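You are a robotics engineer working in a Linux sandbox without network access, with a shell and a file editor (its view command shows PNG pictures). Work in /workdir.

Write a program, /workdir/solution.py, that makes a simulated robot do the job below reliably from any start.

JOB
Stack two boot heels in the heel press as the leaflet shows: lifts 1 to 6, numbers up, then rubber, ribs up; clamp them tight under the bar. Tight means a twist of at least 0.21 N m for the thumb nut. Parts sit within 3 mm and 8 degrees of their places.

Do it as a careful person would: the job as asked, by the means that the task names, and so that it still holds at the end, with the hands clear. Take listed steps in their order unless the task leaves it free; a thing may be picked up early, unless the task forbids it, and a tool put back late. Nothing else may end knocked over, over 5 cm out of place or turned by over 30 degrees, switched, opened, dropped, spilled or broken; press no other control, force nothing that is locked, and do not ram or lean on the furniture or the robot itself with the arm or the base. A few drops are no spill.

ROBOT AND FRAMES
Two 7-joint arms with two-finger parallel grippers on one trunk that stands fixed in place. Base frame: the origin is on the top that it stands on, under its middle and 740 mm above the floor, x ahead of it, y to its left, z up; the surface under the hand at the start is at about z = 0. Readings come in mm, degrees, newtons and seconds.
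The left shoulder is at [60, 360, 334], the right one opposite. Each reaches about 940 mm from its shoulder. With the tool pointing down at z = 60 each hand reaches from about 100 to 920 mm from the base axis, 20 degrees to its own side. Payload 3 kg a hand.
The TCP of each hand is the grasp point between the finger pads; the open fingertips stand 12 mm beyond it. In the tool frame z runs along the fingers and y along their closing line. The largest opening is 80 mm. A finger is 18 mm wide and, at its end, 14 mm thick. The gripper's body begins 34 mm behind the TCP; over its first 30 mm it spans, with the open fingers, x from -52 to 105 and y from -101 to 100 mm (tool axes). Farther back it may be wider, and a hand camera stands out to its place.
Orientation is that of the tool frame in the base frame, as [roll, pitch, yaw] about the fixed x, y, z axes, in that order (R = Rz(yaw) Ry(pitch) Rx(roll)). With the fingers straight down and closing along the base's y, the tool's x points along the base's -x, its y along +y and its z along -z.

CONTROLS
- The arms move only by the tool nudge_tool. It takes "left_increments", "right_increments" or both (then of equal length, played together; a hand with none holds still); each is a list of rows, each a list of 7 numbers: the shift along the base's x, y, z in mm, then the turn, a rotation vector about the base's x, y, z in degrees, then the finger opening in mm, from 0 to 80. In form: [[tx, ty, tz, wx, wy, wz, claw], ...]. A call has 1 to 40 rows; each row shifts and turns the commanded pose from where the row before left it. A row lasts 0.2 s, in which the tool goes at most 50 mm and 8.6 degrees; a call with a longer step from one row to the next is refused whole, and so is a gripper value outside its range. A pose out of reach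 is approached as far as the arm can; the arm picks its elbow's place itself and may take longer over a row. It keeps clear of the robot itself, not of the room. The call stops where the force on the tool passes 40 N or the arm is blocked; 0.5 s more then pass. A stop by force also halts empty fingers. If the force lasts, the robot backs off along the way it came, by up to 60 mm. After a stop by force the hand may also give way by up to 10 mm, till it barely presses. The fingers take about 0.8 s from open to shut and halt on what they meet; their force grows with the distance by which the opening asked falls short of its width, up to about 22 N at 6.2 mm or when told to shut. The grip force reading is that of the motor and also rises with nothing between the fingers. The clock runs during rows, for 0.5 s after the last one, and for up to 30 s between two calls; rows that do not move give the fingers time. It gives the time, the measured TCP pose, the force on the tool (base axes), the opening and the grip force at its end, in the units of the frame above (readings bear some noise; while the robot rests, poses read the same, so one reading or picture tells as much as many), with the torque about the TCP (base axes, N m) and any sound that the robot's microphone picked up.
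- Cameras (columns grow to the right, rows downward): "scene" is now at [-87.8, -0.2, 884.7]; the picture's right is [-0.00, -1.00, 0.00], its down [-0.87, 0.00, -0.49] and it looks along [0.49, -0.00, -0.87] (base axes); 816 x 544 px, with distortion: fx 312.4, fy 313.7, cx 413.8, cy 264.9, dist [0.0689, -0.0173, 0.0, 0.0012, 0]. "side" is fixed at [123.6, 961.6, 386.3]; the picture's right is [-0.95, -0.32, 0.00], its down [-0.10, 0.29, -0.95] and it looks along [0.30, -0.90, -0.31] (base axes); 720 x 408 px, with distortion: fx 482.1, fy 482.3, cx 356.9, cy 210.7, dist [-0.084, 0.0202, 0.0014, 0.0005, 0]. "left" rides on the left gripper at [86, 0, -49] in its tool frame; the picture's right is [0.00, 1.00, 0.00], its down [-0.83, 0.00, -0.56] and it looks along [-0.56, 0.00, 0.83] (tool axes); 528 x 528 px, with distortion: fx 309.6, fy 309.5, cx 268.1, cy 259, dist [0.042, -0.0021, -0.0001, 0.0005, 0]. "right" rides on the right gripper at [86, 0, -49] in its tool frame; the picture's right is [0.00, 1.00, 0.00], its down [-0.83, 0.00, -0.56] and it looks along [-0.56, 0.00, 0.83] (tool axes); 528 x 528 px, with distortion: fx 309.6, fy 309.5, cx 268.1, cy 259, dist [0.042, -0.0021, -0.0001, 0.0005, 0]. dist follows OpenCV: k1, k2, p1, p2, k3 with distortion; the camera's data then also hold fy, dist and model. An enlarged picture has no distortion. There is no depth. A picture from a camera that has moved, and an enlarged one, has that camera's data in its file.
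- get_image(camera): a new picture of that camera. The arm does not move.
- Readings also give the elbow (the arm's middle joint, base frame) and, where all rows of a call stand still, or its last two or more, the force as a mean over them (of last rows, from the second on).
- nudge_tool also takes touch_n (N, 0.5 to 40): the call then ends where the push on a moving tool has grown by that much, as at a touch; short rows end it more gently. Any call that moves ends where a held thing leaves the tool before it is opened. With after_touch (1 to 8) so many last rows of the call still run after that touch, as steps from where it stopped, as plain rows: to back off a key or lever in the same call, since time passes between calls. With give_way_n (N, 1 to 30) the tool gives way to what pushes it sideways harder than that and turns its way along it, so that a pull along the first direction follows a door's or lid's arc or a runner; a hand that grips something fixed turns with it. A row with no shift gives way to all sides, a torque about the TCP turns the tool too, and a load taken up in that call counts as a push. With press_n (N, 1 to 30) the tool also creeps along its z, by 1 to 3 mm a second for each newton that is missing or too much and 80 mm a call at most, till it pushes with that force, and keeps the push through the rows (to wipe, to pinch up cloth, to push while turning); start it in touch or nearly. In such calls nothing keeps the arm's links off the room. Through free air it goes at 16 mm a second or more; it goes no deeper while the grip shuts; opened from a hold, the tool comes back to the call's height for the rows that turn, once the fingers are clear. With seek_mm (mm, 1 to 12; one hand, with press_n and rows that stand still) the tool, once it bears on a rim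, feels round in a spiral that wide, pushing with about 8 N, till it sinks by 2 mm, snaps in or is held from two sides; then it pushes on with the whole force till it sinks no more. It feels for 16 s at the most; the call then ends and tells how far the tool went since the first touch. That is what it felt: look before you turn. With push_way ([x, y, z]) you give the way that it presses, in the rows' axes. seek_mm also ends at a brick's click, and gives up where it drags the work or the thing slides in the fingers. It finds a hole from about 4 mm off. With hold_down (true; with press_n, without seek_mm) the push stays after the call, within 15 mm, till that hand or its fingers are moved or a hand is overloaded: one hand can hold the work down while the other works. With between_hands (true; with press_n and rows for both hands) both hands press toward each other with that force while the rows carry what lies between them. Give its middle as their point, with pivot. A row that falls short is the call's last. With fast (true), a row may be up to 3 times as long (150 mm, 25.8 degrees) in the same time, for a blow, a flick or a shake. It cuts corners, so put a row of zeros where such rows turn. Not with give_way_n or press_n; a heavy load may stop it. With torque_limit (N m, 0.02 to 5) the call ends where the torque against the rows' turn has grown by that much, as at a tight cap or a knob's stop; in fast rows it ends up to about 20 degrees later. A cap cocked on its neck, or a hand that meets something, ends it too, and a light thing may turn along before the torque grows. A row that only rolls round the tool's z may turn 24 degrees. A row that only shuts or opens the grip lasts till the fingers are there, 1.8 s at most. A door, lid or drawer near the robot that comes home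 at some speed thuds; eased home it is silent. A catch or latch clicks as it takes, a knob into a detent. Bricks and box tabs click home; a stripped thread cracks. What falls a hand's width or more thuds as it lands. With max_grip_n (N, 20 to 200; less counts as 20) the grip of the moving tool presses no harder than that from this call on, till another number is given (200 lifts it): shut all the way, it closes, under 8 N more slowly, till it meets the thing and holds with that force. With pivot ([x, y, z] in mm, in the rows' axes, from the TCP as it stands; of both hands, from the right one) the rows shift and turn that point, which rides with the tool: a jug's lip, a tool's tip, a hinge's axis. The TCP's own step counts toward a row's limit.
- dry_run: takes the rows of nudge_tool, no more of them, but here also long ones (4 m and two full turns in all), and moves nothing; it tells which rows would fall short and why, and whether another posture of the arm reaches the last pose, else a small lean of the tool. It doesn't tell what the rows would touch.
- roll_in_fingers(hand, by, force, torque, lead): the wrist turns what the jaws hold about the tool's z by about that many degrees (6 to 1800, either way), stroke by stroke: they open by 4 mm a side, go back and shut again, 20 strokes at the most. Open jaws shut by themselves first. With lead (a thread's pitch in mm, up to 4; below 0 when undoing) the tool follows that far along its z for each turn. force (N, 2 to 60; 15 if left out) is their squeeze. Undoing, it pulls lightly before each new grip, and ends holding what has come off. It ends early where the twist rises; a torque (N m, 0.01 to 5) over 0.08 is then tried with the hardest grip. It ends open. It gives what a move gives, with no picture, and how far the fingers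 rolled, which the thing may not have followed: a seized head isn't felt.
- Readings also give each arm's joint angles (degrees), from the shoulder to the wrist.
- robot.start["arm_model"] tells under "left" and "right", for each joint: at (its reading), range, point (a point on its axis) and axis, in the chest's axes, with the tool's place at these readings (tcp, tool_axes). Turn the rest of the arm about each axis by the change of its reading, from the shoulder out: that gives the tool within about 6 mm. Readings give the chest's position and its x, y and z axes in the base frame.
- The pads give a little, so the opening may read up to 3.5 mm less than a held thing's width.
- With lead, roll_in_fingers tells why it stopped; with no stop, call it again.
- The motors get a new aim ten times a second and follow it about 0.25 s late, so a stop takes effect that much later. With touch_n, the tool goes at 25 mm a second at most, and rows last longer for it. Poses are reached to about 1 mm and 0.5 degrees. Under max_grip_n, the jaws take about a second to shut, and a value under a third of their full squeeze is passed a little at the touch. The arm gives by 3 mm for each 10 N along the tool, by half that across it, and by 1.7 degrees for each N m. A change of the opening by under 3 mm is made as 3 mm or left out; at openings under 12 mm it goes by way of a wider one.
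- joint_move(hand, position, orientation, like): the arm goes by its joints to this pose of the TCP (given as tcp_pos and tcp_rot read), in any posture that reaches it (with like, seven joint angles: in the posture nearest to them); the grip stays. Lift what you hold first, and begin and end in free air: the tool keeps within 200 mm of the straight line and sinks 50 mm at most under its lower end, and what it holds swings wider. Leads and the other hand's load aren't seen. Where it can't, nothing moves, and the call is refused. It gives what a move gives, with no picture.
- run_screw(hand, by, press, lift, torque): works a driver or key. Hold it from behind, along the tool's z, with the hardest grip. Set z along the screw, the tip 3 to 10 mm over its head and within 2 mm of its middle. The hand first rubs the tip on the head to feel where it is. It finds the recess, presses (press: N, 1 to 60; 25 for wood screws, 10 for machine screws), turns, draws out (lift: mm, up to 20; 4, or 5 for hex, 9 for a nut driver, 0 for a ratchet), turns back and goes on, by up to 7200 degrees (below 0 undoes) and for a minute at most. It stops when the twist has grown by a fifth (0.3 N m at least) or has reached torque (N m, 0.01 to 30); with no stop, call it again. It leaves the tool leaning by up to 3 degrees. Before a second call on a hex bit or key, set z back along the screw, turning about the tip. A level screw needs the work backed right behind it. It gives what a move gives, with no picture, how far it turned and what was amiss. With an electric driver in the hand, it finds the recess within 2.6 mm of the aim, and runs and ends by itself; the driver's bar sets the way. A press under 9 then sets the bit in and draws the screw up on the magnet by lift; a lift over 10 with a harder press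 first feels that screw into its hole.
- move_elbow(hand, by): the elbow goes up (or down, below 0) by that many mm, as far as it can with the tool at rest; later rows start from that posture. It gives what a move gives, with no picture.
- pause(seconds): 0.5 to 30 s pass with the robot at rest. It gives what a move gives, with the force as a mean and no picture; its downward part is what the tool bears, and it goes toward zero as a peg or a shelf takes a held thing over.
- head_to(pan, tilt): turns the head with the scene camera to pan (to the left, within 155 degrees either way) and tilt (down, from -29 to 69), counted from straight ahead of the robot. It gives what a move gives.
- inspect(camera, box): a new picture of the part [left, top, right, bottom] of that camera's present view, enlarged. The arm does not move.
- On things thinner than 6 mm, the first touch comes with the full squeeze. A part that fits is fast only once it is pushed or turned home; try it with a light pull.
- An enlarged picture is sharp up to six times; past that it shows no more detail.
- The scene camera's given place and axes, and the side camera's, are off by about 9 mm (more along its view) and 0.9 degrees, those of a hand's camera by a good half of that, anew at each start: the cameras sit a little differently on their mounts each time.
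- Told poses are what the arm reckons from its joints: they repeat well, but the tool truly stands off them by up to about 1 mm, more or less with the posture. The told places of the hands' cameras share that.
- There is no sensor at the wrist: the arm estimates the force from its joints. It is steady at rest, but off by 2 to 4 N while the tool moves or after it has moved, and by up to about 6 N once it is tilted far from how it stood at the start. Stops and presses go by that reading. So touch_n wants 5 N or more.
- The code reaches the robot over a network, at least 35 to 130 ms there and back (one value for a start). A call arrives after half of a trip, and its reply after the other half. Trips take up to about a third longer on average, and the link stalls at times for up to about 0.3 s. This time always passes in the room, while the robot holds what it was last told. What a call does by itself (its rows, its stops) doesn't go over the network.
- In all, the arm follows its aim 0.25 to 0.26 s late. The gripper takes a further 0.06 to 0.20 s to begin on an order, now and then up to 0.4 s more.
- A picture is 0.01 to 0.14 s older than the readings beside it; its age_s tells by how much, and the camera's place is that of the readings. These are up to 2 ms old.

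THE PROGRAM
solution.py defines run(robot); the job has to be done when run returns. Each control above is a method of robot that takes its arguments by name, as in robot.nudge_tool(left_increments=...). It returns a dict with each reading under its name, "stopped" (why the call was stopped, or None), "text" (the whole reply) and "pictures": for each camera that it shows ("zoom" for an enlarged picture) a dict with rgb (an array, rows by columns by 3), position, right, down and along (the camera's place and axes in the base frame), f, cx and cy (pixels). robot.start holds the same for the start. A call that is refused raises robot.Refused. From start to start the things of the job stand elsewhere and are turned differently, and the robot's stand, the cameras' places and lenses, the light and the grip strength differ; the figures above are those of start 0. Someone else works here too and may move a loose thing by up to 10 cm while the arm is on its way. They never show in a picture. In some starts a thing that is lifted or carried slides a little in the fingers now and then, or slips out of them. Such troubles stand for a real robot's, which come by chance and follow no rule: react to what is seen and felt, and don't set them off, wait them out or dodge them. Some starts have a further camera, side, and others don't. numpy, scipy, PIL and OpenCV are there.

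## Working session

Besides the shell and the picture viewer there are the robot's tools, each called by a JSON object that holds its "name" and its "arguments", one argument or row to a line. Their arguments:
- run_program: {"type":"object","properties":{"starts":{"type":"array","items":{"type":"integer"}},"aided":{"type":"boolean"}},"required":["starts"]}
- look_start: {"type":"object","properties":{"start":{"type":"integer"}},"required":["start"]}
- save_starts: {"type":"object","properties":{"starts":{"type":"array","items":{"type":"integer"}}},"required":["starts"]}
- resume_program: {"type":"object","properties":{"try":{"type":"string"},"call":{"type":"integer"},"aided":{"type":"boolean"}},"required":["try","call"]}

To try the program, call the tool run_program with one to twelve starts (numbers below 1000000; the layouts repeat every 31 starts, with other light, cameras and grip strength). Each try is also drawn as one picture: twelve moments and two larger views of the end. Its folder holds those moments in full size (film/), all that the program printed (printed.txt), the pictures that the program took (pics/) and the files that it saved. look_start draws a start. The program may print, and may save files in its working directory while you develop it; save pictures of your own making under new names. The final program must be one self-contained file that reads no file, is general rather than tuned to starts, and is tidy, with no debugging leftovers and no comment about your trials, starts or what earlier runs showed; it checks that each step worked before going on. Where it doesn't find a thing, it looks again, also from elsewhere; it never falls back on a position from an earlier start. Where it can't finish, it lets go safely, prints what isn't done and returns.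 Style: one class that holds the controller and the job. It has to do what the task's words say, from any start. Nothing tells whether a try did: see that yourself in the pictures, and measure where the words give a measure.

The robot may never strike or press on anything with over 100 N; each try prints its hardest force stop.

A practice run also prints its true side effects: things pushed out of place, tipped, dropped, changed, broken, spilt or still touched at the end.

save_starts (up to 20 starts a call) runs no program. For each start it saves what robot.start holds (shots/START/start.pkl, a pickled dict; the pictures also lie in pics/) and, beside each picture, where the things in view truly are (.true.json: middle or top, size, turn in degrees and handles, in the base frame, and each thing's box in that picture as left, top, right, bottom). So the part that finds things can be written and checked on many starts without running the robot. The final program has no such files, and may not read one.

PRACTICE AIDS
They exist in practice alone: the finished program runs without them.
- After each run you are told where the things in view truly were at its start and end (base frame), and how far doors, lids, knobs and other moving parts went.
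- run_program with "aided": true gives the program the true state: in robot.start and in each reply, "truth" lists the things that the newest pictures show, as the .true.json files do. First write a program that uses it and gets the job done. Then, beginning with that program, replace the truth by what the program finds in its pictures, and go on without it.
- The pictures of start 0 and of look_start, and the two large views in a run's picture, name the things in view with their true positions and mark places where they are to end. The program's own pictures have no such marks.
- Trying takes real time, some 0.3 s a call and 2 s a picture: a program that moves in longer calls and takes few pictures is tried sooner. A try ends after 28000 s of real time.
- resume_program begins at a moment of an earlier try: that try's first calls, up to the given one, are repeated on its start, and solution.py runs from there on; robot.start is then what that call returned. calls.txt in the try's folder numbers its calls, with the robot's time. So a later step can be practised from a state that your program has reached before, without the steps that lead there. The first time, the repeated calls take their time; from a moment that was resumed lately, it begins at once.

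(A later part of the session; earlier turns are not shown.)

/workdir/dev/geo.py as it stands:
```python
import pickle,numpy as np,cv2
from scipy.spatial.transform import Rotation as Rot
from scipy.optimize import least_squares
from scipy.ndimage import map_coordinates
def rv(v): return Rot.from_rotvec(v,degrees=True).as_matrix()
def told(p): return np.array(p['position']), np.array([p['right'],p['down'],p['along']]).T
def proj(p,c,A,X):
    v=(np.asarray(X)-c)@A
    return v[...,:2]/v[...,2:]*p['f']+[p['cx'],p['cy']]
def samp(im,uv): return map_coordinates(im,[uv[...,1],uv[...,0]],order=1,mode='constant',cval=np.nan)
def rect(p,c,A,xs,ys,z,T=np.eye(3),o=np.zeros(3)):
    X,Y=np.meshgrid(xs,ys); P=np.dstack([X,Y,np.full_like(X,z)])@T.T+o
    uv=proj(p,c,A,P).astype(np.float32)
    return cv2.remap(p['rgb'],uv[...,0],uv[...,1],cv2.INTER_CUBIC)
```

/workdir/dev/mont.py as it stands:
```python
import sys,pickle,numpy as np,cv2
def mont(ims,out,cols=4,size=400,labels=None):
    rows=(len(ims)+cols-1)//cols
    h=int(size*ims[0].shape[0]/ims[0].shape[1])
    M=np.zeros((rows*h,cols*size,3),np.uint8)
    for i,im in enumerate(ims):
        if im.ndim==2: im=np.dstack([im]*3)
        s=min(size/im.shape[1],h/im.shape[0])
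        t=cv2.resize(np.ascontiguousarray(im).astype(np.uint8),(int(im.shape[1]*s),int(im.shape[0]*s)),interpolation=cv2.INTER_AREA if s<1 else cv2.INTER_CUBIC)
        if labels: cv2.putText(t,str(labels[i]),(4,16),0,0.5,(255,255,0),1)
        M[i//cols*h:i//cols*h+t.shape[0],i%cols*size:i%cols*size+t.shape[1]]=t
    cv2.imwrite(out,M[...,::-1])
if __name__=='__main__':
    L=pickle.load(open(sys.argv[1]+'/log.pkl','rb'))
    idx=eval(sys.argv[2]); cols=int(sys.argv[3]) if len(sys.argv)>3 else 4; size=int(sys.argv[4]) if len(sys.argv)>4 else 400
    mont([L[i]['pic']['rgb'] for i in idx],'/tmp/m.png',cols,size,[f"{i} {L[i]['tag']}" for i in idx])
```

View /tmp/m.png

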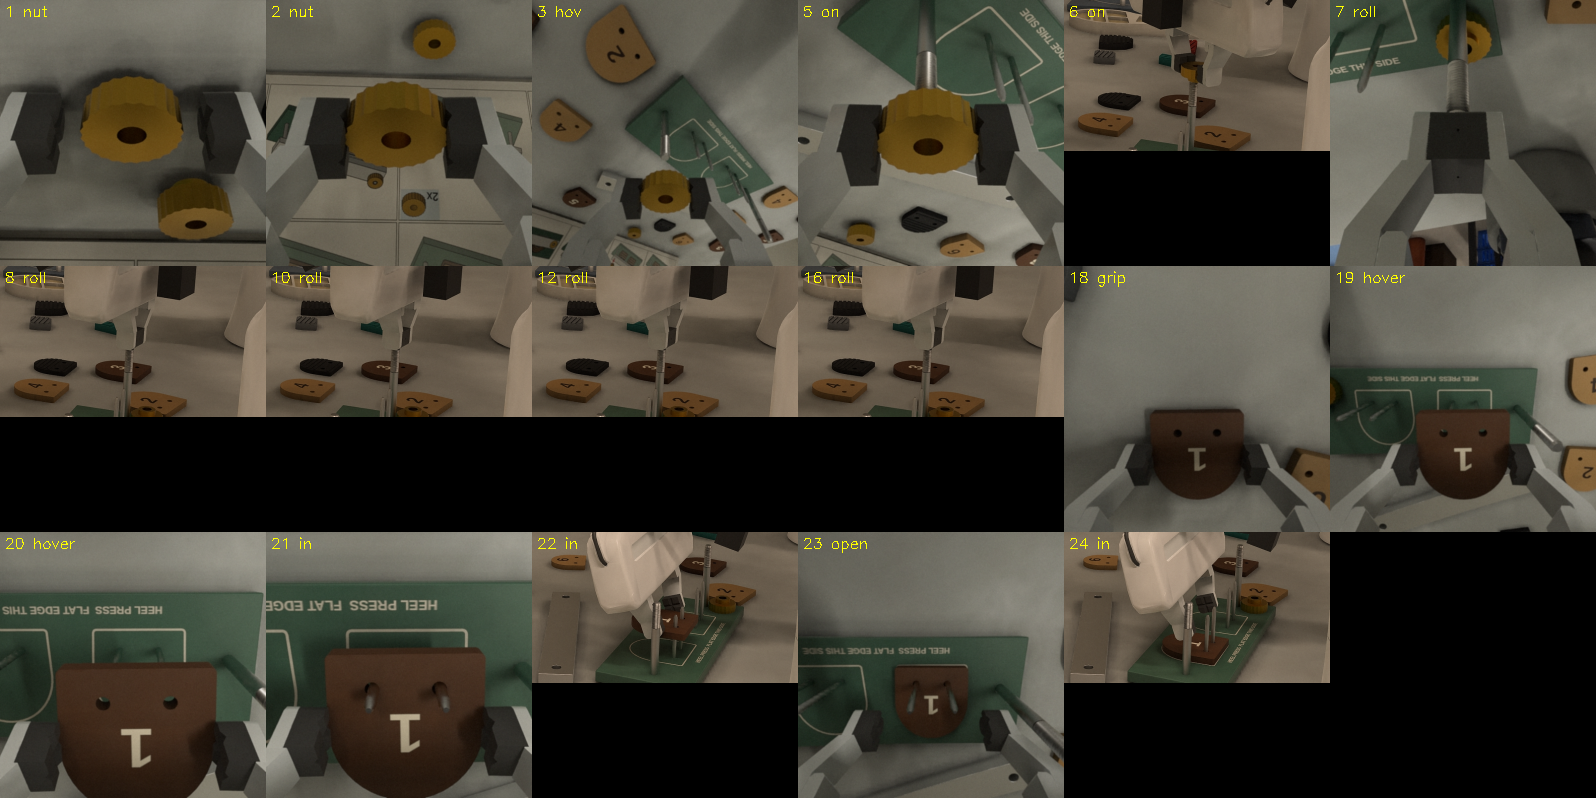

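```bash
cd /workdir/dev; cat > m7.py <<'EOF'
from geo import *
def off(p,st,h):
    R=Rot.from_euler('xyz',st[h+'_tcp_rot'],degrees=True).as_matrix(); c,A=told(p)
    M=np.array([[0,1,0],[-.8258,0,-.564],[-.564,0,.8258]]).T
    return np.round(R.T@(c-st[h+'_tcp_pos']),1),np.round(Rot.from_matrix(R.T@A@M.T).as_rotvec(degrees=True),2)
for r in('004','007'):
    L=pickle.load(open(f'../runs/{r}_start0/log.pkl','rb'))
    for e in L[::4]:
        if e['cam']=='right': print(e['tag'],*off(e['pic'],e['state'],'right'),e['state']['right_tcp_pos'])
print(e['reply'].keys(), L[0]['reply'].keys())
for s in range(6):
    d=pickle.load(open(f'../shots/{s}/start.pkl','rb'))
    print(s,*off(d['pictures']['left'],d,'left'),*off(d['pictures']['right'],d,'right'),d['pictures']['left']['cx'],d['pictures']['left']['dist'])
EOF
python3 m7.py; python3 - <<'EOF'
import sys; sys.path.insert(0,'/workdir/dev')
from mont import mont
import pickle,numpy as np
ims=[];lab=[]
for s in range(31):
    d=pickle.load(open(f'/workdir/shots/{s}/start.pkl','rb'))
    ims.append(d['pictures']['left']['rgb']);lab.append(s)
mont(ims,'/tmp/m.png',8,200,lab)
EOF
```

```text
press [ 85.8  -0.1 -47.2] [-0.07 -0.01 -0.08] [273.4, 91.8, 183.5]
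press [ 85.8  -0.1 -47.2] [-0.08 -0.02 -0.07] [273.4, 91.8, 183.5]
press [ 86.8  -0.3 -47.1] [-0.14  0.01 -0.03] [171.9, 105.1, 177.3]
press [ 87.4  -0.6 -47.5] [-0.15  0.03 -0.07] [110.4, 114.1, 182.0]
press [ 86.8   0.8 -46.9] [ 0.05 -0.05  0.04] [193.2, 50.3, 177.7]
press [ 86.2   1.  -47.1] [0.19 0.04 0.02] [252.1, 40.8, 177.4]
press [ 86.2   1.  -47.2] [0.2  0.04 0.02] [252.1, 40.8, 177.4]
press [ 86.1  -0.9 -47.4] [-0.14  0.16  0.03] [201.1, 149.4, 176.9]
press [ 85.4  -0.7 -47.1] [-0.11  0.23 -0.02] [228.2, 132.4, 184.4]
bar [ 86.6  -0.4 -47.2] [-0.04  0.02 -0.04] [325.7, 108.7, 185.7]
nut [ 86.8  -0.2 -47.2] [-0.09 -0.05 -0.04] [438.4, 135.0, 125.9]
lift5 [ 86.4   1.  -47.3] [0.06 0.01 0.04] [447.5, -30.6, 122.9]
lift1 [ 86.7   0.9 -47.3] [ 0.06  0.03 -0.02] [412.3, -241.6, 124.0]
lift4 [ 86.7   0.7 -47.5] [ 0.04  0.01 -0.04] [301.9, -109.4, 122.6]
lift2 [ 86.8  -0.2 -46.9] [-0.07 -0.05 -0.05] [199.0, -79.3, 125.8]
nut [ 86.8  -0.2 -47.2] [-0.07  0.02 -0.01] [437.6, 119.0, 60.4]
hov [ 86.6   0.4 -47.4] [-0.02 -0.05  0.  ] [211.1, 0.4, 110.5]
hover [ 86.2  -0.5 -47.2] [-0.14 -0.03 -0.  ] [240.5, 137.5, 95.1]
dict_keys(['stopped', 'text', '4.95 times; it has an f, cx and cy of its own']) dict_keys(['stopped', 'text', 'taken'])
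0 [ 86.   -0.5 -49. ] [-0.08 -0.    0.02] [ 87.   -0.3 -47. ] [-0.09  0.    0.  ] 268.1 [ 0.042  -0.0021 -0.0001  0.0005  0.    ]
1 [ 85.9   0.4 -49.3] [-0.11  0.03 -0.04] [ 84.9  -0.1 -47.4] [-0.07  0.05  0.02] 268.1 [ 0.042  -0.0021 -0.0001  0.0005  0.    ]
2 [ 85.9  -0.  -48.4] [0.13 0.13 0.09] [ 86.    0.7 -47.6] [0.18 0.17 0.  ] 268.1 [ 0.042  -0.0021 -0.0001  0.0005  0.    ]
3 [ 86.4   0.5 -48.7] [ 0.02  0.05 -0.02] [ 85.3   0.2 -47.8] [ 0.02  0.07 -0.07] 268.1 [ 0.042  -0.0021 -0.0001  0.0005  0.    ]
4 [ 85.7  -0.2 -49.3] [ 0.    0.18 -0.01] [ 86.4  -0.5 -47.2] [-0.03  0.13 -0.01] 268.1 [ 0.042  -0.0021 -0.0001  0.0005  0.    ]
5 [ 85.7  -0.3 -49.2] [-0.08  0.13 -0.05] [ 86.4  -0.6 -47. ] [-0.05  0.12 -0.02] 268.1 [ 0.042  -0.0021 -0.0001  0.0005  0.    ]
```

View /tmp/m.png

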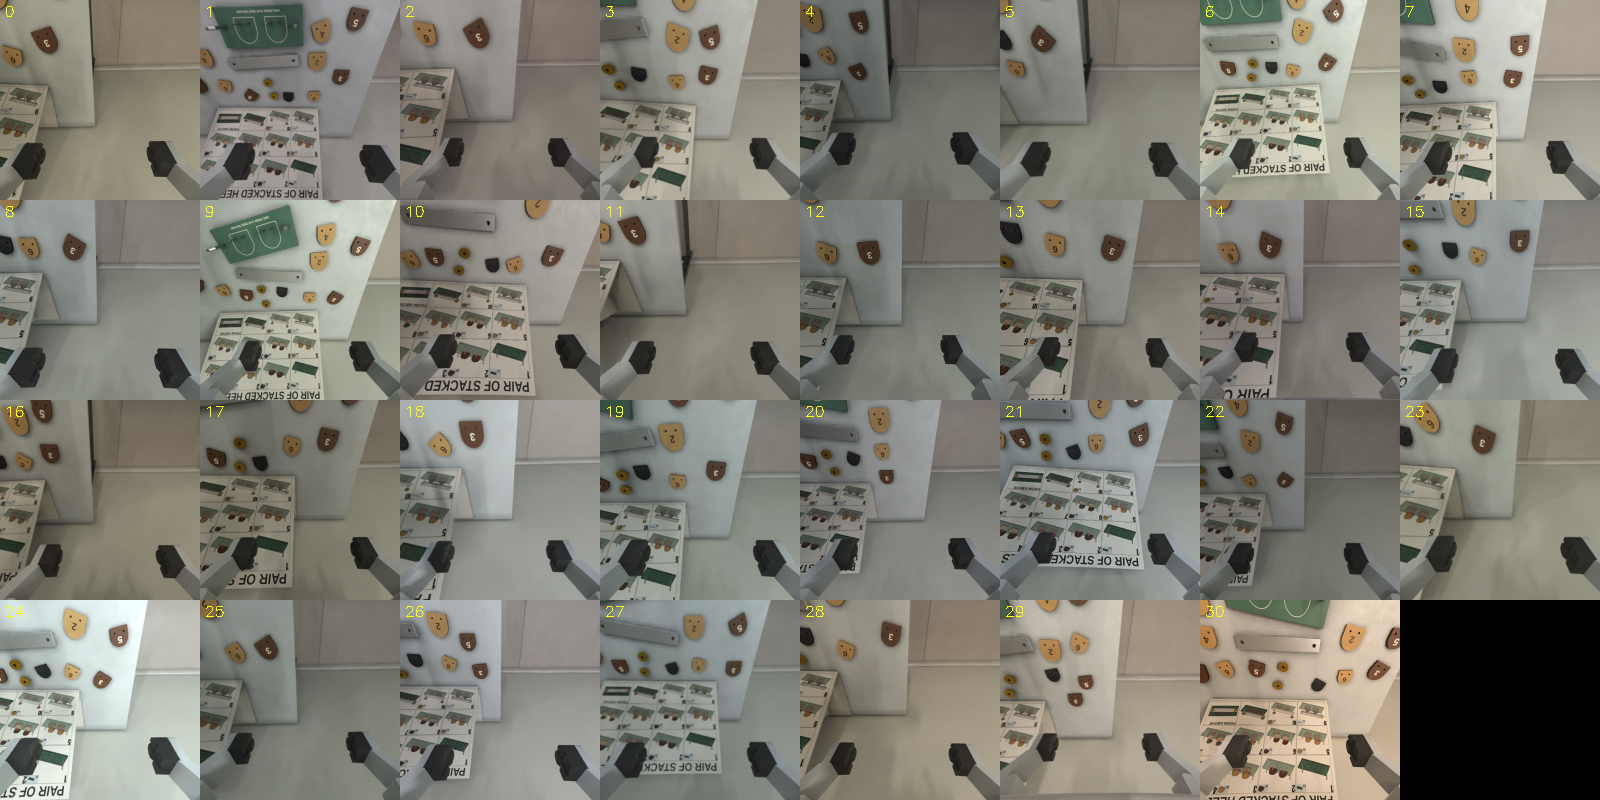

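```bash
cd /workdir; ls; ls dev runs; cat dev/kin.py; cat dev/col.py; cat dev/base.py; cat dev/geo.py; cat dev/mont.py
```

```text
dev
pics
runs
shots
solution.py
start0
dev:
base.py
cams4.pkl
col.py
geo.py
he4.pkl
kin.py
m1.py
m2.py
m3.py
m4.py
m5.py
m6.py
m7.py
mont.py

runs:
003_start0
004_start0
005_start0
006_start0
007_start0
import numpy as np
from scipy.spatial.transform import Rotation as Rot
LINK_A = (0, 0, 0, 82.5, -82.5, 0, 88)
LINK_D = (0, 0, 316, 0, 384, 0, 0)
LINK_TWIST = (0, -1, 1, 1, -1, 1, 1)
TOOL_LENGTH = 207
JOINT_SIGN = np.array([1, 1, 1, -1, 1, -1, 1])
JOINT_ZERO = np.array([0, 0, 0, 0, 0, 180, 180])
RANGE=np.array([[-164.0, 164.0], [-99.0, 99.0], [-164.0, 164.0], [6.0, 174.0], [-164.0, 164.0], [-33.0, 179.0], [-209.0, 119.0]])
SH={'left':np.array([60,360,334.]),'right':np.array([60,-360,334.])}
MIR={'left':np.array([1,-1,1.]),'right':np.ones(3)}
def link_turn(i, angle):
    c, s, t = np.cos(angle), np.sin(angle), LINK_TWIST[i]
    R = np.zeros(np.shape(angle) + (3, 3))
    R[..., 0, 0], R[..., 0, 1] = c, -s
    if t:
        R[..., 2, 0], R[..., 2, 1], R[..., 1, 2] = t * s, t * c, -t
    else:
        R[..., 1, 0], R[..., 1, 1], R[..., 2, 2] = s, c, 1
    return R
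def frames(hand, joints):
    q = np.radians(np.asarray(joints) * JOINT_SIGN + JOINT_ZERO)
    R, p, out = np.broadcast_to(np.diag(MIR[hand]), q.shape[:-1] + (3, 3)), SH[hand], []
    for i in range(7):
        p = p + R[..., 0] * LINK_A[i]
        R = R @ link_turn(i, q[..., i])
        p = p + R[..., 2] * LINK_D[i]
        out.append((R, p))
    out.append((R * MIR[hand], p + R[..., 2] * TOOL_LENGTH))
    return out
def ik(hand, R, p, step=3):
    m=MIR[hand]
    R7 = m[:,None]*R*m; p7=(p-SH[hand])*m-R7[:,2]*TOOL_LENGTH
    q7=np.radians(np.arange(*RANGE[6],step)+180)
    R6=R7@link_turn(6,q7).transpose(0,2,1)
    w=p7-88*R6[...,0]
    upper,fore=np.hypot(316,82.5),np.hypot(384,82.5)
    with np.errstate(invalid='ignore'):
        q4=np.arccos((upper**2+fore**2-(w**2).sum(1))/(2*upper*fore))-np.pi-np.arctan(82.5/316)-np.arctan(82.5/384)
        # shoulder seen from the wrist, frame 5 with q5=0
        v4=np.einsum('nji,j->ni',link_turn(3,q4),[-82.5,0,-316])-[-82.5,384,0]
        v6=np.einsum('nji,nj->ni',R6,-w)
        half=np.arccos(v4[:,1]/np.hypot(v6[:,0],v6[:,1]))
    out=[]
    for s in(1,-1):
        q6=np.arctan2(v6[:,0],v6[:,1])+s*half
        v5=np.einsum('nij,nj->ni',link_turn(5,q6),v6)
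        q5=-np.arctan2(v5[:,1]/v4[:,0],v5[:,0]/v4[:,0])
        R3=R6@(link_turn(3,q4)@link_turn(4,q5)@link_turn(5,q6)).transpose(0,2,1)
        for t in(1,-1):
            out.append(np.c_[np.arctan2(t*R3[:,1,2],t*R3[:,0,2]),t*np.arccos(np.clip(R3[:,2,2],-1,1)),np.arctan2(t*R3[:,2,1],-t*R3[:,2,0]),q4,q5,q6,q7])
    J=(np.degrees(np.vstack(out))-JOINT_ZERO)*JOINT_SIGN
    mid=RANGE.mean(1); J=(J-mid+180)%360-180+mid
    return J[((J>=RANGE[:,0])&(J<=RANGE[:,1])).all(1)]
if __name__=='__main__':
    import pickle
    for s in range(3):
        d=pickle.load(open(f'../shots/{s}/start.pkl','rb'))
        for h in SH:
            R,p=frames(h,d[h+'_joint angles'])[-1]; print(np.round(p-d[h+'_tcp_pos'],1),np.round(Rot.from_matrix(R).as_euler('xyz',degrees=True),1))
            J=ik(h,R,p); print(len(J),abs(frames(h,J)[-1][1]-p).max() if len(J) else None, abs(J-d[h+'_joint angles']).max(1).min() if len(J) else None)
    for e in pickle.load(open('../runs/004_start0/log.pkl','rb'))[::6]:
        st=e['state'];R,p=frames('right',st['right_joint angles'])[-1]; print(np.round(p-st['right_tcp_pos'],1),np.round(Rot.from_matrix(R@Rot.from_euler('xyz',st['right_tcp_rot'],degrees=True).as_matrix().T).as_rotvec(degrees=True),2))
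def chain(link,a,b,r,n): return [(link,*p,r) for p in np.linspace(a,b,n)]
SPH=np.array(
 chain(0,(0,0,-190),(0,0,-40),58,5)+chain(1,(0,0,-70),(0,0,70),60,4)+chain(1,(0,-70,0),(0,-200,0),58,4)
 +chain(2,(0,0,-90),(50,0,-30),58,2)+chain(3,(0,0,-55),(0,0,55),58,3)+chain(3,(-60,50,0),(-82,170,0),58,4)
 +chain(4,(0,65,-160),(0,90,-60),36,4)+chain(4,(0,0,0),(0,80,0),50,3)
 +chain(5,(88,-35,0),(88,35,0),46,3)+chain(5,(44,0,0),(44,0,0),46,1)
 +chain(7,(0,0,-130),(0,0,-130),46,1)+chain(7,(-58,0,-125),(-58,0,-125),30,1)
 +chain(7,(0,-76,-76),(0,76,-76),30,5)+chain(7,(0,-80,-54),(0,80,-54),22,7)
 +chain(7,(86,0,-52),(86,0,-52),24,1)+chain(7,(35,0,-85),(62,0,-66),14,2)
 +chain(7,(0,-42,-20),(0,42,-20),16,4)+chain(7,(0,-40,0),(0,40,0),13,4))
LINK=SPH[:,0].astype(int); RAD=SPH[:,4]
def spheres(hand,J):
    F=frames(hand,J)
    return np.concatenate([F[l][1][...,None,:]+SPH[LINK==l,1:4]@np.swapaxes(F[l][0],-1,-2) for l in np.unique(LINK)],-2)
def base_spheres(hand):
    return SH[hand]+np.array([[0,0,-290],[-70,0,-290]]),np.array([76,76.])
PA,PB=np.nonzero(((LINK[:,None]<=1)&(LINK[None]>=4))|((LINK[:,None]<=3)&(LINK[None]==7))|((LINK[:,None]==4)&(SPH[:,3:4]<-50)&(LINK[None]==7)&(SPH[None,:,3]>-100))|((LINK[:,None]==2)&(LINK[None]==5)))
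def selfgap(hand,J,detail=False):
    S=spheres(hand,J)
    d=np.linalg.norm(S[...,PA,:]-S[...,PB,:],axis=-1)-RAD[PA]-RAD[PB]
    b,br=base_spheres(hand); m=LINK>=3
    db=(np.linalg.norm(S[...,m,None,:]-b,axis=-1)-RAD[m,None]-br).min(-1)
    dm=np.hypot(S[...,0]+10,S[...,1])-RAD-45
    if detail:
        k=d.argmin(); return (round(d.min()),int(PA[k]),int(LINK[PA[k]]),int(PB[k]),int(LINK[PB[k]])),round(db.min()),round(dm.min())
    return np.minimum(np.minimum(d.min(-1),db.min(-1)),dm.min(-1))
import numpy as np, pickle, time
from scipy.spatial.transform import Rotation as Rot
R0 = np.diag([-1.,1,-1])
def tool(yaw=0, lean=0):
    return Rot.from_euler('z',yaw,degrees=True).as_matrix() @ Rot.from_euler('y',lean,degrees=True).as_matrix() @ R0
class Dev:
    def __init__(s, robot):
        s.r=robot; s.last=robot.start; s.log=[]
        s.claw={h:min(80,round(robot.start[h+'_gripper_width'])) for h in('left','right')}
    def pose(s,h):
        return np.array(s.last[h+'_tcp_pos']), Rot.from_euler('xyz',s.last[h+'_tcp_rot'],degrees=True).as_matrix()
    def rows(s,h,p,R,step=35,turn=7,claw=None):
        p0,Rc=s.pose(h)
        d=np.array(p,float)-p0; w=Rot.from_matrix(R@Rc.T).as_rotvec(degrees=True)
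        n=int(max(1,np.ceil(np.linalg.norm(d)/step),np.ceil(np.linalg.norm(w)/turn)))
        n=min(n,38)
        if claw is not None: s.claw[h]=claw
        return [[*(d/n),*(w/n),s.claw[h]] for _ in range(n)]
    def move(s,h,p,R,step=35,turn=7,claw=None,still=1,**kw):
        rows=s.rows(h,p,R,step,turn,claw)+[[0,0,0,0,0,0,s.claw[h]]]*still
        s.last=s.r.nudge_tool(**{h+'_increments':[[float(v) for v in r] for r in rows]},**kw)
        q,Rq=s.pose(h)
        print(h,'err',np.round(q-p,1),np.round(Rot.from_matrix(Rq@R.T).as_rotvec(degrees=True),2),'F',s.last[h+'_contact_force'],'w',s.last[h+'_gripper_width'],s.last[h+'_joint angles'],s.last['stopped'])
        return s.last
    def shot(s,cam,tag,at=None,zoom=1):
        if at is None:
            r=s.r.get_image(camera=cam); pic=r['pictures'][cam]
        else:
            if cam in('left','right'):
                p,R=s.pose(cam); c=p+R@[86,0,-49]
                A=R@np.array([[0,1,0],[-.8258,0,-.564],[-.564,0,.8258]]).T
                k=s.K(cam)
            else:
                k=s.K(cam); c=k['position']; A=np.array([k['right'],k['down'],k['along']]).T
            v=A.T@(np.array(at)-c); u=np.array([k['f']*v[0]/v[2]+k['cx'],k['f']*v[1]/v[2]+k['cy']])
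            H,W=k['rgb'].shape[:2]; hw=np.array([W,H])/2/zoom
            u=np.clip(u,hw,np.array([W,H])-hw)
            r=s.r.inspect(camera=cam,box=[int(round(x)) for x in(*(u-hw),*(u+hw))]); pic=r['pictures']['zoom']
        s.log.append(dict(tag=tag,cam=cam,pic=pic,state={k:v for k,v in s.last.items() if k not in('pictures','text')},reply={k:v for k,v in r.items() if k!='pictures'}))
        return pic
    def K(s,cam):
        if not hasattr(s,'_K'): s._K=dict(s.r.start.get('pictures',{}))
        if cam not in s._K: s._K[cam]=s.r.get_image(camera=cam)['pictures'][cam]
        return s._K[cam]
    def save(s): pickle.dump(s.log,open('log.pkl','wb'))
import pickle,numpy as np,cv2
from scipy.spatial.transform import Rotation as Rot
from scipy.optimize import least_squares
from scipy.ndimage import map_coordinates
def rv(v): return Rot.from_rotvec(v,degrees=True).as_matrix()
def told(p): return np.array(p['position']), np.array([p['right'],p['down'],p['along']]).T
def proj(p,c,A,X):
    v=(np.asarray(X)-c)@A
    return v[...,:2]/v[...,2:]*p['f']+[p['cx'],p['cy']]
def samp(im,uv): return map_coordinates(im,[uv[...,1],uv[...,0]],order=1,mode='constant',cval=np.nan)
def rect(p,c,A,xs,ys,z,T=np.eye(3),o=np.zeros(3)):
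    X,Y=np.meshgrid(xs,ys); P=np.dstack([X,Y,np.full_like(X,z)])@T.T+o
    uv=proj(p,c,A,P).astype(np.float32)
    return cv2.remap(p['rgb'],uv[...,0],uv[...,1],cv2.INTER_CUBIC)
import sys,pickle,numpy as np,cv2
def mont(ims,out,cols=4,size=400,labels=None):
    rows=(len(ims)+cols-1)//cols
    h=int(size*ims[0].shape[0]/ims[0].shape[1])
    M=np.zeros((rows*h,cols*size,3),np.uint8)
    for i,im in enumerate(ims):
        if im.ndim==2: im=np.dstack([im]*3)
        s=min(size/im.shape[1],h/im.shape[0])
        t=cv2.resize(np.ascontiguousarray(im).astype(np.uint8),(int(im.shape[1]*s),int(im.shape[0]*s)),interpolation=cv2.INTER_AREA if s<1 else cv2.INTER_CUBIC)
        if labels: cv2.putText(t,str(labels[i]),(4,16),0,0.5,(255,255,0),1)
        M[i//cols*h:i//cols*h+t.shape[0],i%cols*size:i%cols*size+t.shape[1]]=t
    cv2.imwrite(out,M[...,::-1])
if __name__=='__main__':
    L=pickle.load(open(sys.argv[1]+'/log.pkl','rb'))
    idx=eval(sys.argv[2]); cols=int(sys.argv[3]) if len(sys.argv)>3 else 4; size=int(sys.argv[4]) if len(sys.argv)>4 else 400
    mont([L[i]['pic']['rgb'] for i in idx],'/tmp/m.png',cols,size,[f"{i} {L[i]['tag']}" for i in idx])
```

View /workdir/start0/pics/000_scene.png

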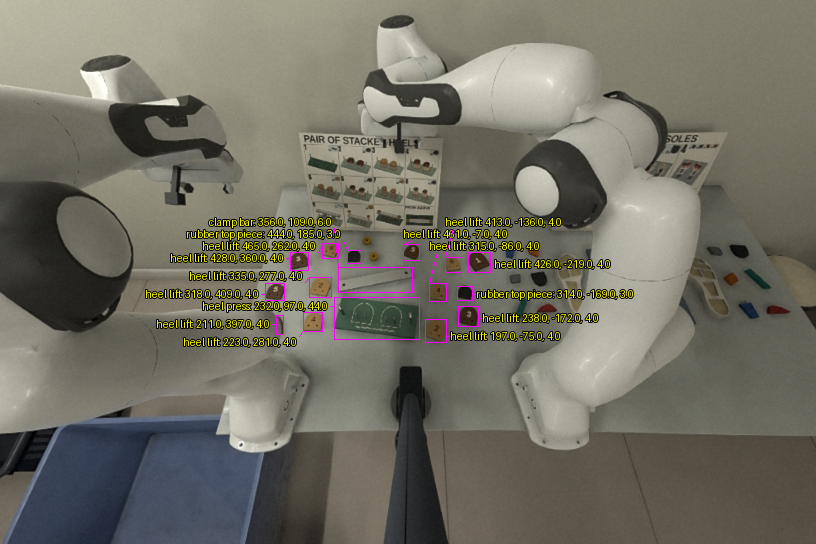

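```bash
cd /workdir; python3 dev/mont.py runs/007_start0 "[0,1,2,3,17,18,19,20,21,22,23,24]" 4 400; cp /tmp/m.png /tmp/m1.png; python3 dev/mont.py runs/004_start0 "[0,1,5,9,14,18,36,37,39,40,43,44,47,48,53,55]" 4 400; cp /tmp/m.png /tmp/m2.png; cat solution.py; python3 -c "
import pickle
d=pickle.load(open('shots/0/start.pkl','rb'))
print(d.keys()); print({k:(v if k!='rgb' else v.shape) for k,v in d['pictures']['scene'].items()}); print(d['text'][:3000])
"; cat shots/0/pics/*scene*.true.json | head -60
```

```text
import numpy as np, pickle, time
from scipy.spatial.transform import Rotation as Rot
R0 = np.diag([-1.,1,-1])
def tool(yaw=0, lean=0):
    return Rot.from_euler('z',yaw,degrees=True).as_matrix() @ Rot.from_euler('y',lean,degrees=True).as_matrix() @ R0
class Dev:
    def __init__(s, robot):
        s.r=robot; s.last=robot.start; s.log=[]
        s.claw={h:min(80,round(robot.start[h+'_gripper_width'])) for h in('left','right')}
    def pose(s,h):
        return np.array(s.last[h+'_tcp_pos']), Rot.from_euler('xyz',s.last[h+'_tcp_rot'],degrees=True).as_matrix()
    def rows(s,h,p,R,step=35,turn=7,claw=None):
        p0,Rc=s.pose(h)
        d=np.array(p,float)-p0; w=Rot.from_matrix(R@Rc.T).as_rotvec(degrees=True)
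        n=int(max(1,np.ceil(np.linalg.norm(d)/step),np.ceil(np.linalg.norm(w)/turn)))
        n=min(n,38)
        if claw is not None: s.claw[h]=claw
        return [[*(d/n),*(w/n),s.claw[h]] for _ in range(n)]
    def move(s,h,p,R,step=35,turn=7,claw=None,still=1,**kw):
        rows=s.rows(h,p,R,step,turn,claw)+[[0,0,0,0,0,0,s.claw[h]]]*still
        s.last=s.r.nudge_tool(**{h+'_increments':[[float(v) for v in r] for r in rows]},**kw)
        q,Rq=s.pose(h)
        print(h,'err',np.round(q-p,1),np.round(Rot.from_matrix(Rq@R.T).as_rotvec(degrees=True),2),'F',s.last[h+'_contact_force'],'w',s.last[h+'_gripper_width'],s.last[h+'_joint angles'],s.last['stopped'])
        return s.last
    def shot(s,cam,tag,at=None,zoom=1):
        if at is None:
            r=s.r.get_image(camera=cam); pic=r['pictures'][cam]
        else:
            if cam in('left','right'):
                p,R=s.pose(cam); c=p+R@[86,0,-49]
                A=R@np.array([[0,1,0],[-.8258,0,-.564],[-.564,0,.8258]]).T
                k=s.K(cam)
            else:
                k=s.K(cam); c=k['position']; A=np.array([k['right'],k['down'],k['along']]).T
            v=A.T@(np.array(at)-c); u=np.array([k['f']*v[0]/v[2]+k['cx'],k['f']*v[1]/v[2]+k['cy']])
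            H,W=k['rgb'].shape[:2]; hw=np.array([W,H])/2/zoom
            u=np.clip(u,hw,np.array([W,H])-hw)
            r=s.r.inspect(camera=cam,box=[int(round(x)) for x in(*(u-hw),*(u+hw))]); pic=r['pictures']['zoom']
        s.log.append(dict(tag=tag,cam=cam,pic=pic,state={k:v for k,v in s.last.items() if k not in('pictures','text')},reply={k:v for k,v in r.items() if k!='pictures'}))
        return pic
    def K(s,cam):
        if not hasattr(s,'_K'): s._K=dict(s.r.start.get('pictures',{}))
        if cam not in s._K: s._K[cam]=s.r.get_image(camera=cam)['pictures'][cam]
        return s._K[cam]
    def save(s): pickle.dump(s.log,open('log.pkl','wb'))
def rz(a): return Rot.from_euler('z',a,degrees=True).as_matrix()
def brief(r): return ' | '.join(l for l in r['text'].split('\n') if not l.startswith(('left','chest','head','right_elbow')))
def run(robot):
    d=Dev(robot); h='right'
    cmd={}
    def go(p,R,claw=None,step=30,still=2,**kw):
        p=np.array(p,float)
        p0,Rc=cmd.get('c',d.pose(h)); dd=p-p0; w=Rot.from_matrix(R@Rc.T).as_rotvec(degrees=True)
        n=int(max(1,np.ceil(np.linalg.norm(dd)/step),np.ceil(np.linalg.norm(w)/7)))
        if claw is not None: d.claw[h]=claw
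        d.last=robot.nudge_tool(right_increments=[[*map(float,dd/n),*map(float,w/n),d.claw[h]]]*n+[[0,0,0,0,0,0,d.claw[h]]]*still,**kw)
        cmd['c']=(p,R) if not d.last['stopped'] else d.pose(h)
        print(np.round(d.pose(h)[0]-p,1),d.last[h+'_contact_force'],d.last[h+'_gripper_width'],d.last['stopped'])
        return d.last
    P=np.array([231.2,96.7,0]); T=rz(-97.7)
    go([400,0,280],tool())
    R=tool(0); g=np.array([437.7,118.5,0])
    go(g+[0,0,60],R,44); d.shot(h,'nut'); go(g+[0,0,13.5],R); d.shot(h,'nut',g+[0,0,10],2); go(g+[0,0,13.5],R,0,still=5); go(g+[0,0,125],R); d.shot(h,'nut',g+[0,0,120],2)
    s=P+T@[98,-6,0]; R=tool(40)
    go(s+[0,0,125],R); d.shot(h,'hov'); go(s+[0,0,110],R); d.shot(h,'hov',s+[0,0,95],2)
    print(brief(go(s+[0,0,90],R,step=1,still=0,touch_n=6)))
    d.shot(h,'on',s+[0,0,95],2); d.shot('side','on',s+[0,0,90],6)
    for by in(360,720,1800,1800,1800):
        r=d.last=robot.roll_in_fingers(hand=h,by=by,force=15,torque=.15,lead=1.25); print(by,brief(r)); print([k for k in r if not k.startswith(('left','right_'))])
        d.shot(h,'roll',s+[0,0,90],2); d.shot('side','roll',s+[0,0,90],6)
    cmd.clear(); p,R=d.pose(h); d.claw[h]=40; go(p+[0,0,50],R)
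    x,y,yaw,L,W=(426,-219,-65,62,58)
    R=tool(yaw+90,20); g=np.array([x-.5,y,0])+rz(yaw)@[0,-1,0]
    go(g+[0,0,140],R,W+12); go(g+[0,0,50],R); d.shot(h,'above')
    print(brief(go(g+[0,0,10],R,step=2,still=0,touch_n=6)))
    go(g+[0,0,15.8],R); go(g+[0,0,15.8],R,0,still=5); d.shot(h,'grip'); go(g+[0,0,115],R)
    t=P+T@[-42,4,0]; R=tool(-7.7,20); go(t+[0,0,115],R); go(t+[0,0,95],R); d.shot(h,'hover'); d.shot(h,'hover',t+[-25,0,60],1.7)
    print(brief(go(t+[0,0,57],R,step=1.5,still=0,touch_n=6))); d.shot(h,'in',t+[-25,0,40],1.7);d.shot('side','in',t+[0,0,60],5)
    print(brief(go(cmd['c'][0],R,W+5,still=4))); d.shot(h,'open');d.shot('side','in',t+[0,0,60],5)
    go(t+[0,0,115],R)
    d.save()
dict_keys(['stopped', 'text', 'time', 'left_tcp_pos', 'left_tcp_rot', 'left_contact_force', 'left_wrist_torque', 'left_gripper_width', 'left_grasp_force', 'left_joint angles', 'left_elbow', 'right_tcp_pos', 'right_tcp_rot', 'right_contact_force', 'right_wrist_torque', 'right_gripper_width', 'right_grasp_force', 'right_joint angles', 'right_elbow', 'chest position', 'chest axes', 'head pan, tilt', 'pictures', 'arm_model'])
{'position': array([-8.780e+01, -2.000e-01,  8.847e+02]), 'right': array([-0.0029, -1.    ,  0.    ]), 'down': array([-0.8712,  0.0025, -0.4909]), 'along': array([ 0.4909, -0.0014, -0.8712]), 'f': 312.4, 'cx': 413.8, 'cy': 264.9, 'fy': 313.7, 'dist': array([ 0.0689, -0.0173,  0.    ,  0.0012,  0.    ]), 'model': 'radial', 'age_s': 0.038, 'rgb': (544, 816, 3)}
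time: 0.0
left_tcp_pos: [458.8, 490.6, 293.8]
left_tcp_rot: [180.0, 0.0, 180.0]
left_contact_force: [0.0, 0.0, 0.0]
left_wrist_torque: [0.0, 0.0, 0.0]
left_gripper_width: 80.1
left_grasp_force: 0.0
left_joint angles: [-17.7, -19.5, -0.4, 145.4, -0.2, 54.0, -18.0]
left_elbow: [34.1, 352.1, 659.2]
right_tcp_pos: [638.2, 27.8, 284.4]
right_tcp_rot: [-180.0, 0.0, -180.0]
right_contact_force: [0.0, 0.0, 0.0]
right_wrist_torque: [0.0, 0.0, 0.0]
right_gripper_width: 80.1
right_grasp_force: 0.3
right_joint angles: [29.5, 28.8, 5.5, 85.3, -2.9, 66.1, 35.5]
right_elbow: [251.0, -242.8, 572.0]
chest position: [-0.0, -0.1, 334.1]
chest axes: [[1.0, -0.0002, 0.0], [0.0002, 1.0, 0.0], [0.0, 0.0, 1.0]]
head pan, tilt: [-0.2, 60.6]
{"time_s": 0.0, "things": [{"name": "heel press", "centre": [232.0, 97.0, 44.0], "size": [232.0, 96.0, 89.0], "yaw": -98.0, "tilt": 0, "foot_top_z": [0.0, 89.0], "box": [334, 297, 419, 339]}, {"name": "heel lift", "centre": [211.0, 397.0, 4.0], "size": [57.0, 62.0, 7.0], "yaw": -77.0, "tilt": 0, "foot_top_z": [0.0, 7.0], "box": [276, 315, 283, 334]}, {"name": "heel lift", "centre": [426.0, -219.0, 4.0], "size": [57.0, 62.0, 7.0], "yaw": -65.0, "tilt": 0, "foot_top_z": [0.0, 7.0], "box": [468, 252, 490, 272]}, {"name": "heel lift", "centre": [197.0, -75.0, 4.0], "size": [55.0, 59.0, 7.0], "yaw": -110.0, "tilt": 0, "foot_top_z": [0.0, 7.0], "box": [425, 319, 446, 342]}, {"name": "heel lift", "centre": [335.0, 277.0, 4.0], "size": [55.0, 59.0, 7.0], "yaw": -100.0, "tilt": 0, "foot_top_z": [0.0, 7.0], "box": [309, 277, 331, 297]}, {"name": "heel lift", "centre": [238.0, -172.0, 4.0], "size": [53.0, 56.0, 7.0], "yaw": -104.0, "tilt": 0, "foot_top_z": [0.0, 7.0], "box": [458, 306, 478, 326]}, {"name": "heel lift", "centre": [428.0, 360.0, 4.0], "size": [53.0, 56.0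, 7.0], "yaw": -75.0, "tilt": 0, "foot_top_z": [0.0, 7.0], "box": [290, 252, 308, 270]}, {"name": "heel lift", "centre": [315.0, -86.0, 4.0], "size": [50.0, 53.0, 7.0], "yaw": -101.0, "tilt": 0, "foot_top_z": [0.0, 7.0], "box": [429, 283, 446, 301]}, {"name": "heel lift", "centre": [223.0, 281.0, 4.0], "size": [50.0, 53.0, 7.0], "yaw": -90.0, "tilt": 0, "foot_top_z": [0.0, 7.0], "box": [303, 312, 322, 331]}, {"name": "heel lift", "centre": [461.0, -7.0, 4.0], "size": [47.0, 50.0, 7.0], "yaw": -114.0, "tilt": 0, "foot_top_z": [0.0, 7.0], "box": [403, 244, 419, 260]}, {"name": "heel lift", "centre": [318.0, 409.0, 4.0], "size": [47.0, 50.0, 7.0], "yaw": -97.0, "tilt": 0, "foot_top_z": [0.0, 7.0], "box": [265, 283, 284, 300]}, {"name": "heel lift", "centre": [465.0, 262.0, 4.0], "size": [45.0, 47.0, 7.0], "yaw": -106.0, "tilt": 0, "foot_top_z": [0.0, 7.0], "box": [322, 243, 338, 258]}, {"name": "heel lift", "centre": [413.0, -136.0, 4.0], "size": [45.0, 47.0, 7.0], "yaw": -79.0, "tilt": 0, "foot_top_z": [0.0, 7.0], "box": [445, 257, 461, 272]}, {"name": "rubber top piece", "centre": [444.0, 185.0, 3.0], "size": [42.0, 44.0, 6.0], "yaw": -88.0, "tilt": 0, "foot_top_z": [0.0, 6.0], "box": [347, 250, 361, 263]}, {"name": "rubber top piece", "centre": [314.0, -169.0, 3.0], "size": [42.0, 44.0, 6.0], "yaw": -101.0, "tilt": 0, "foot_top_z": [0.0, 6.0], "box": [457, 286, 472, 300]}, {"name": "clamp bar", "centre": [356.0, 109.0, 6.0], "size": [228.0, 34.0, 12.0], "yaw": -78.0, "tilt": 0, "foot_top_z": [0.0, 12.0], "box": [338, 267, 412, 292]}]}
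```

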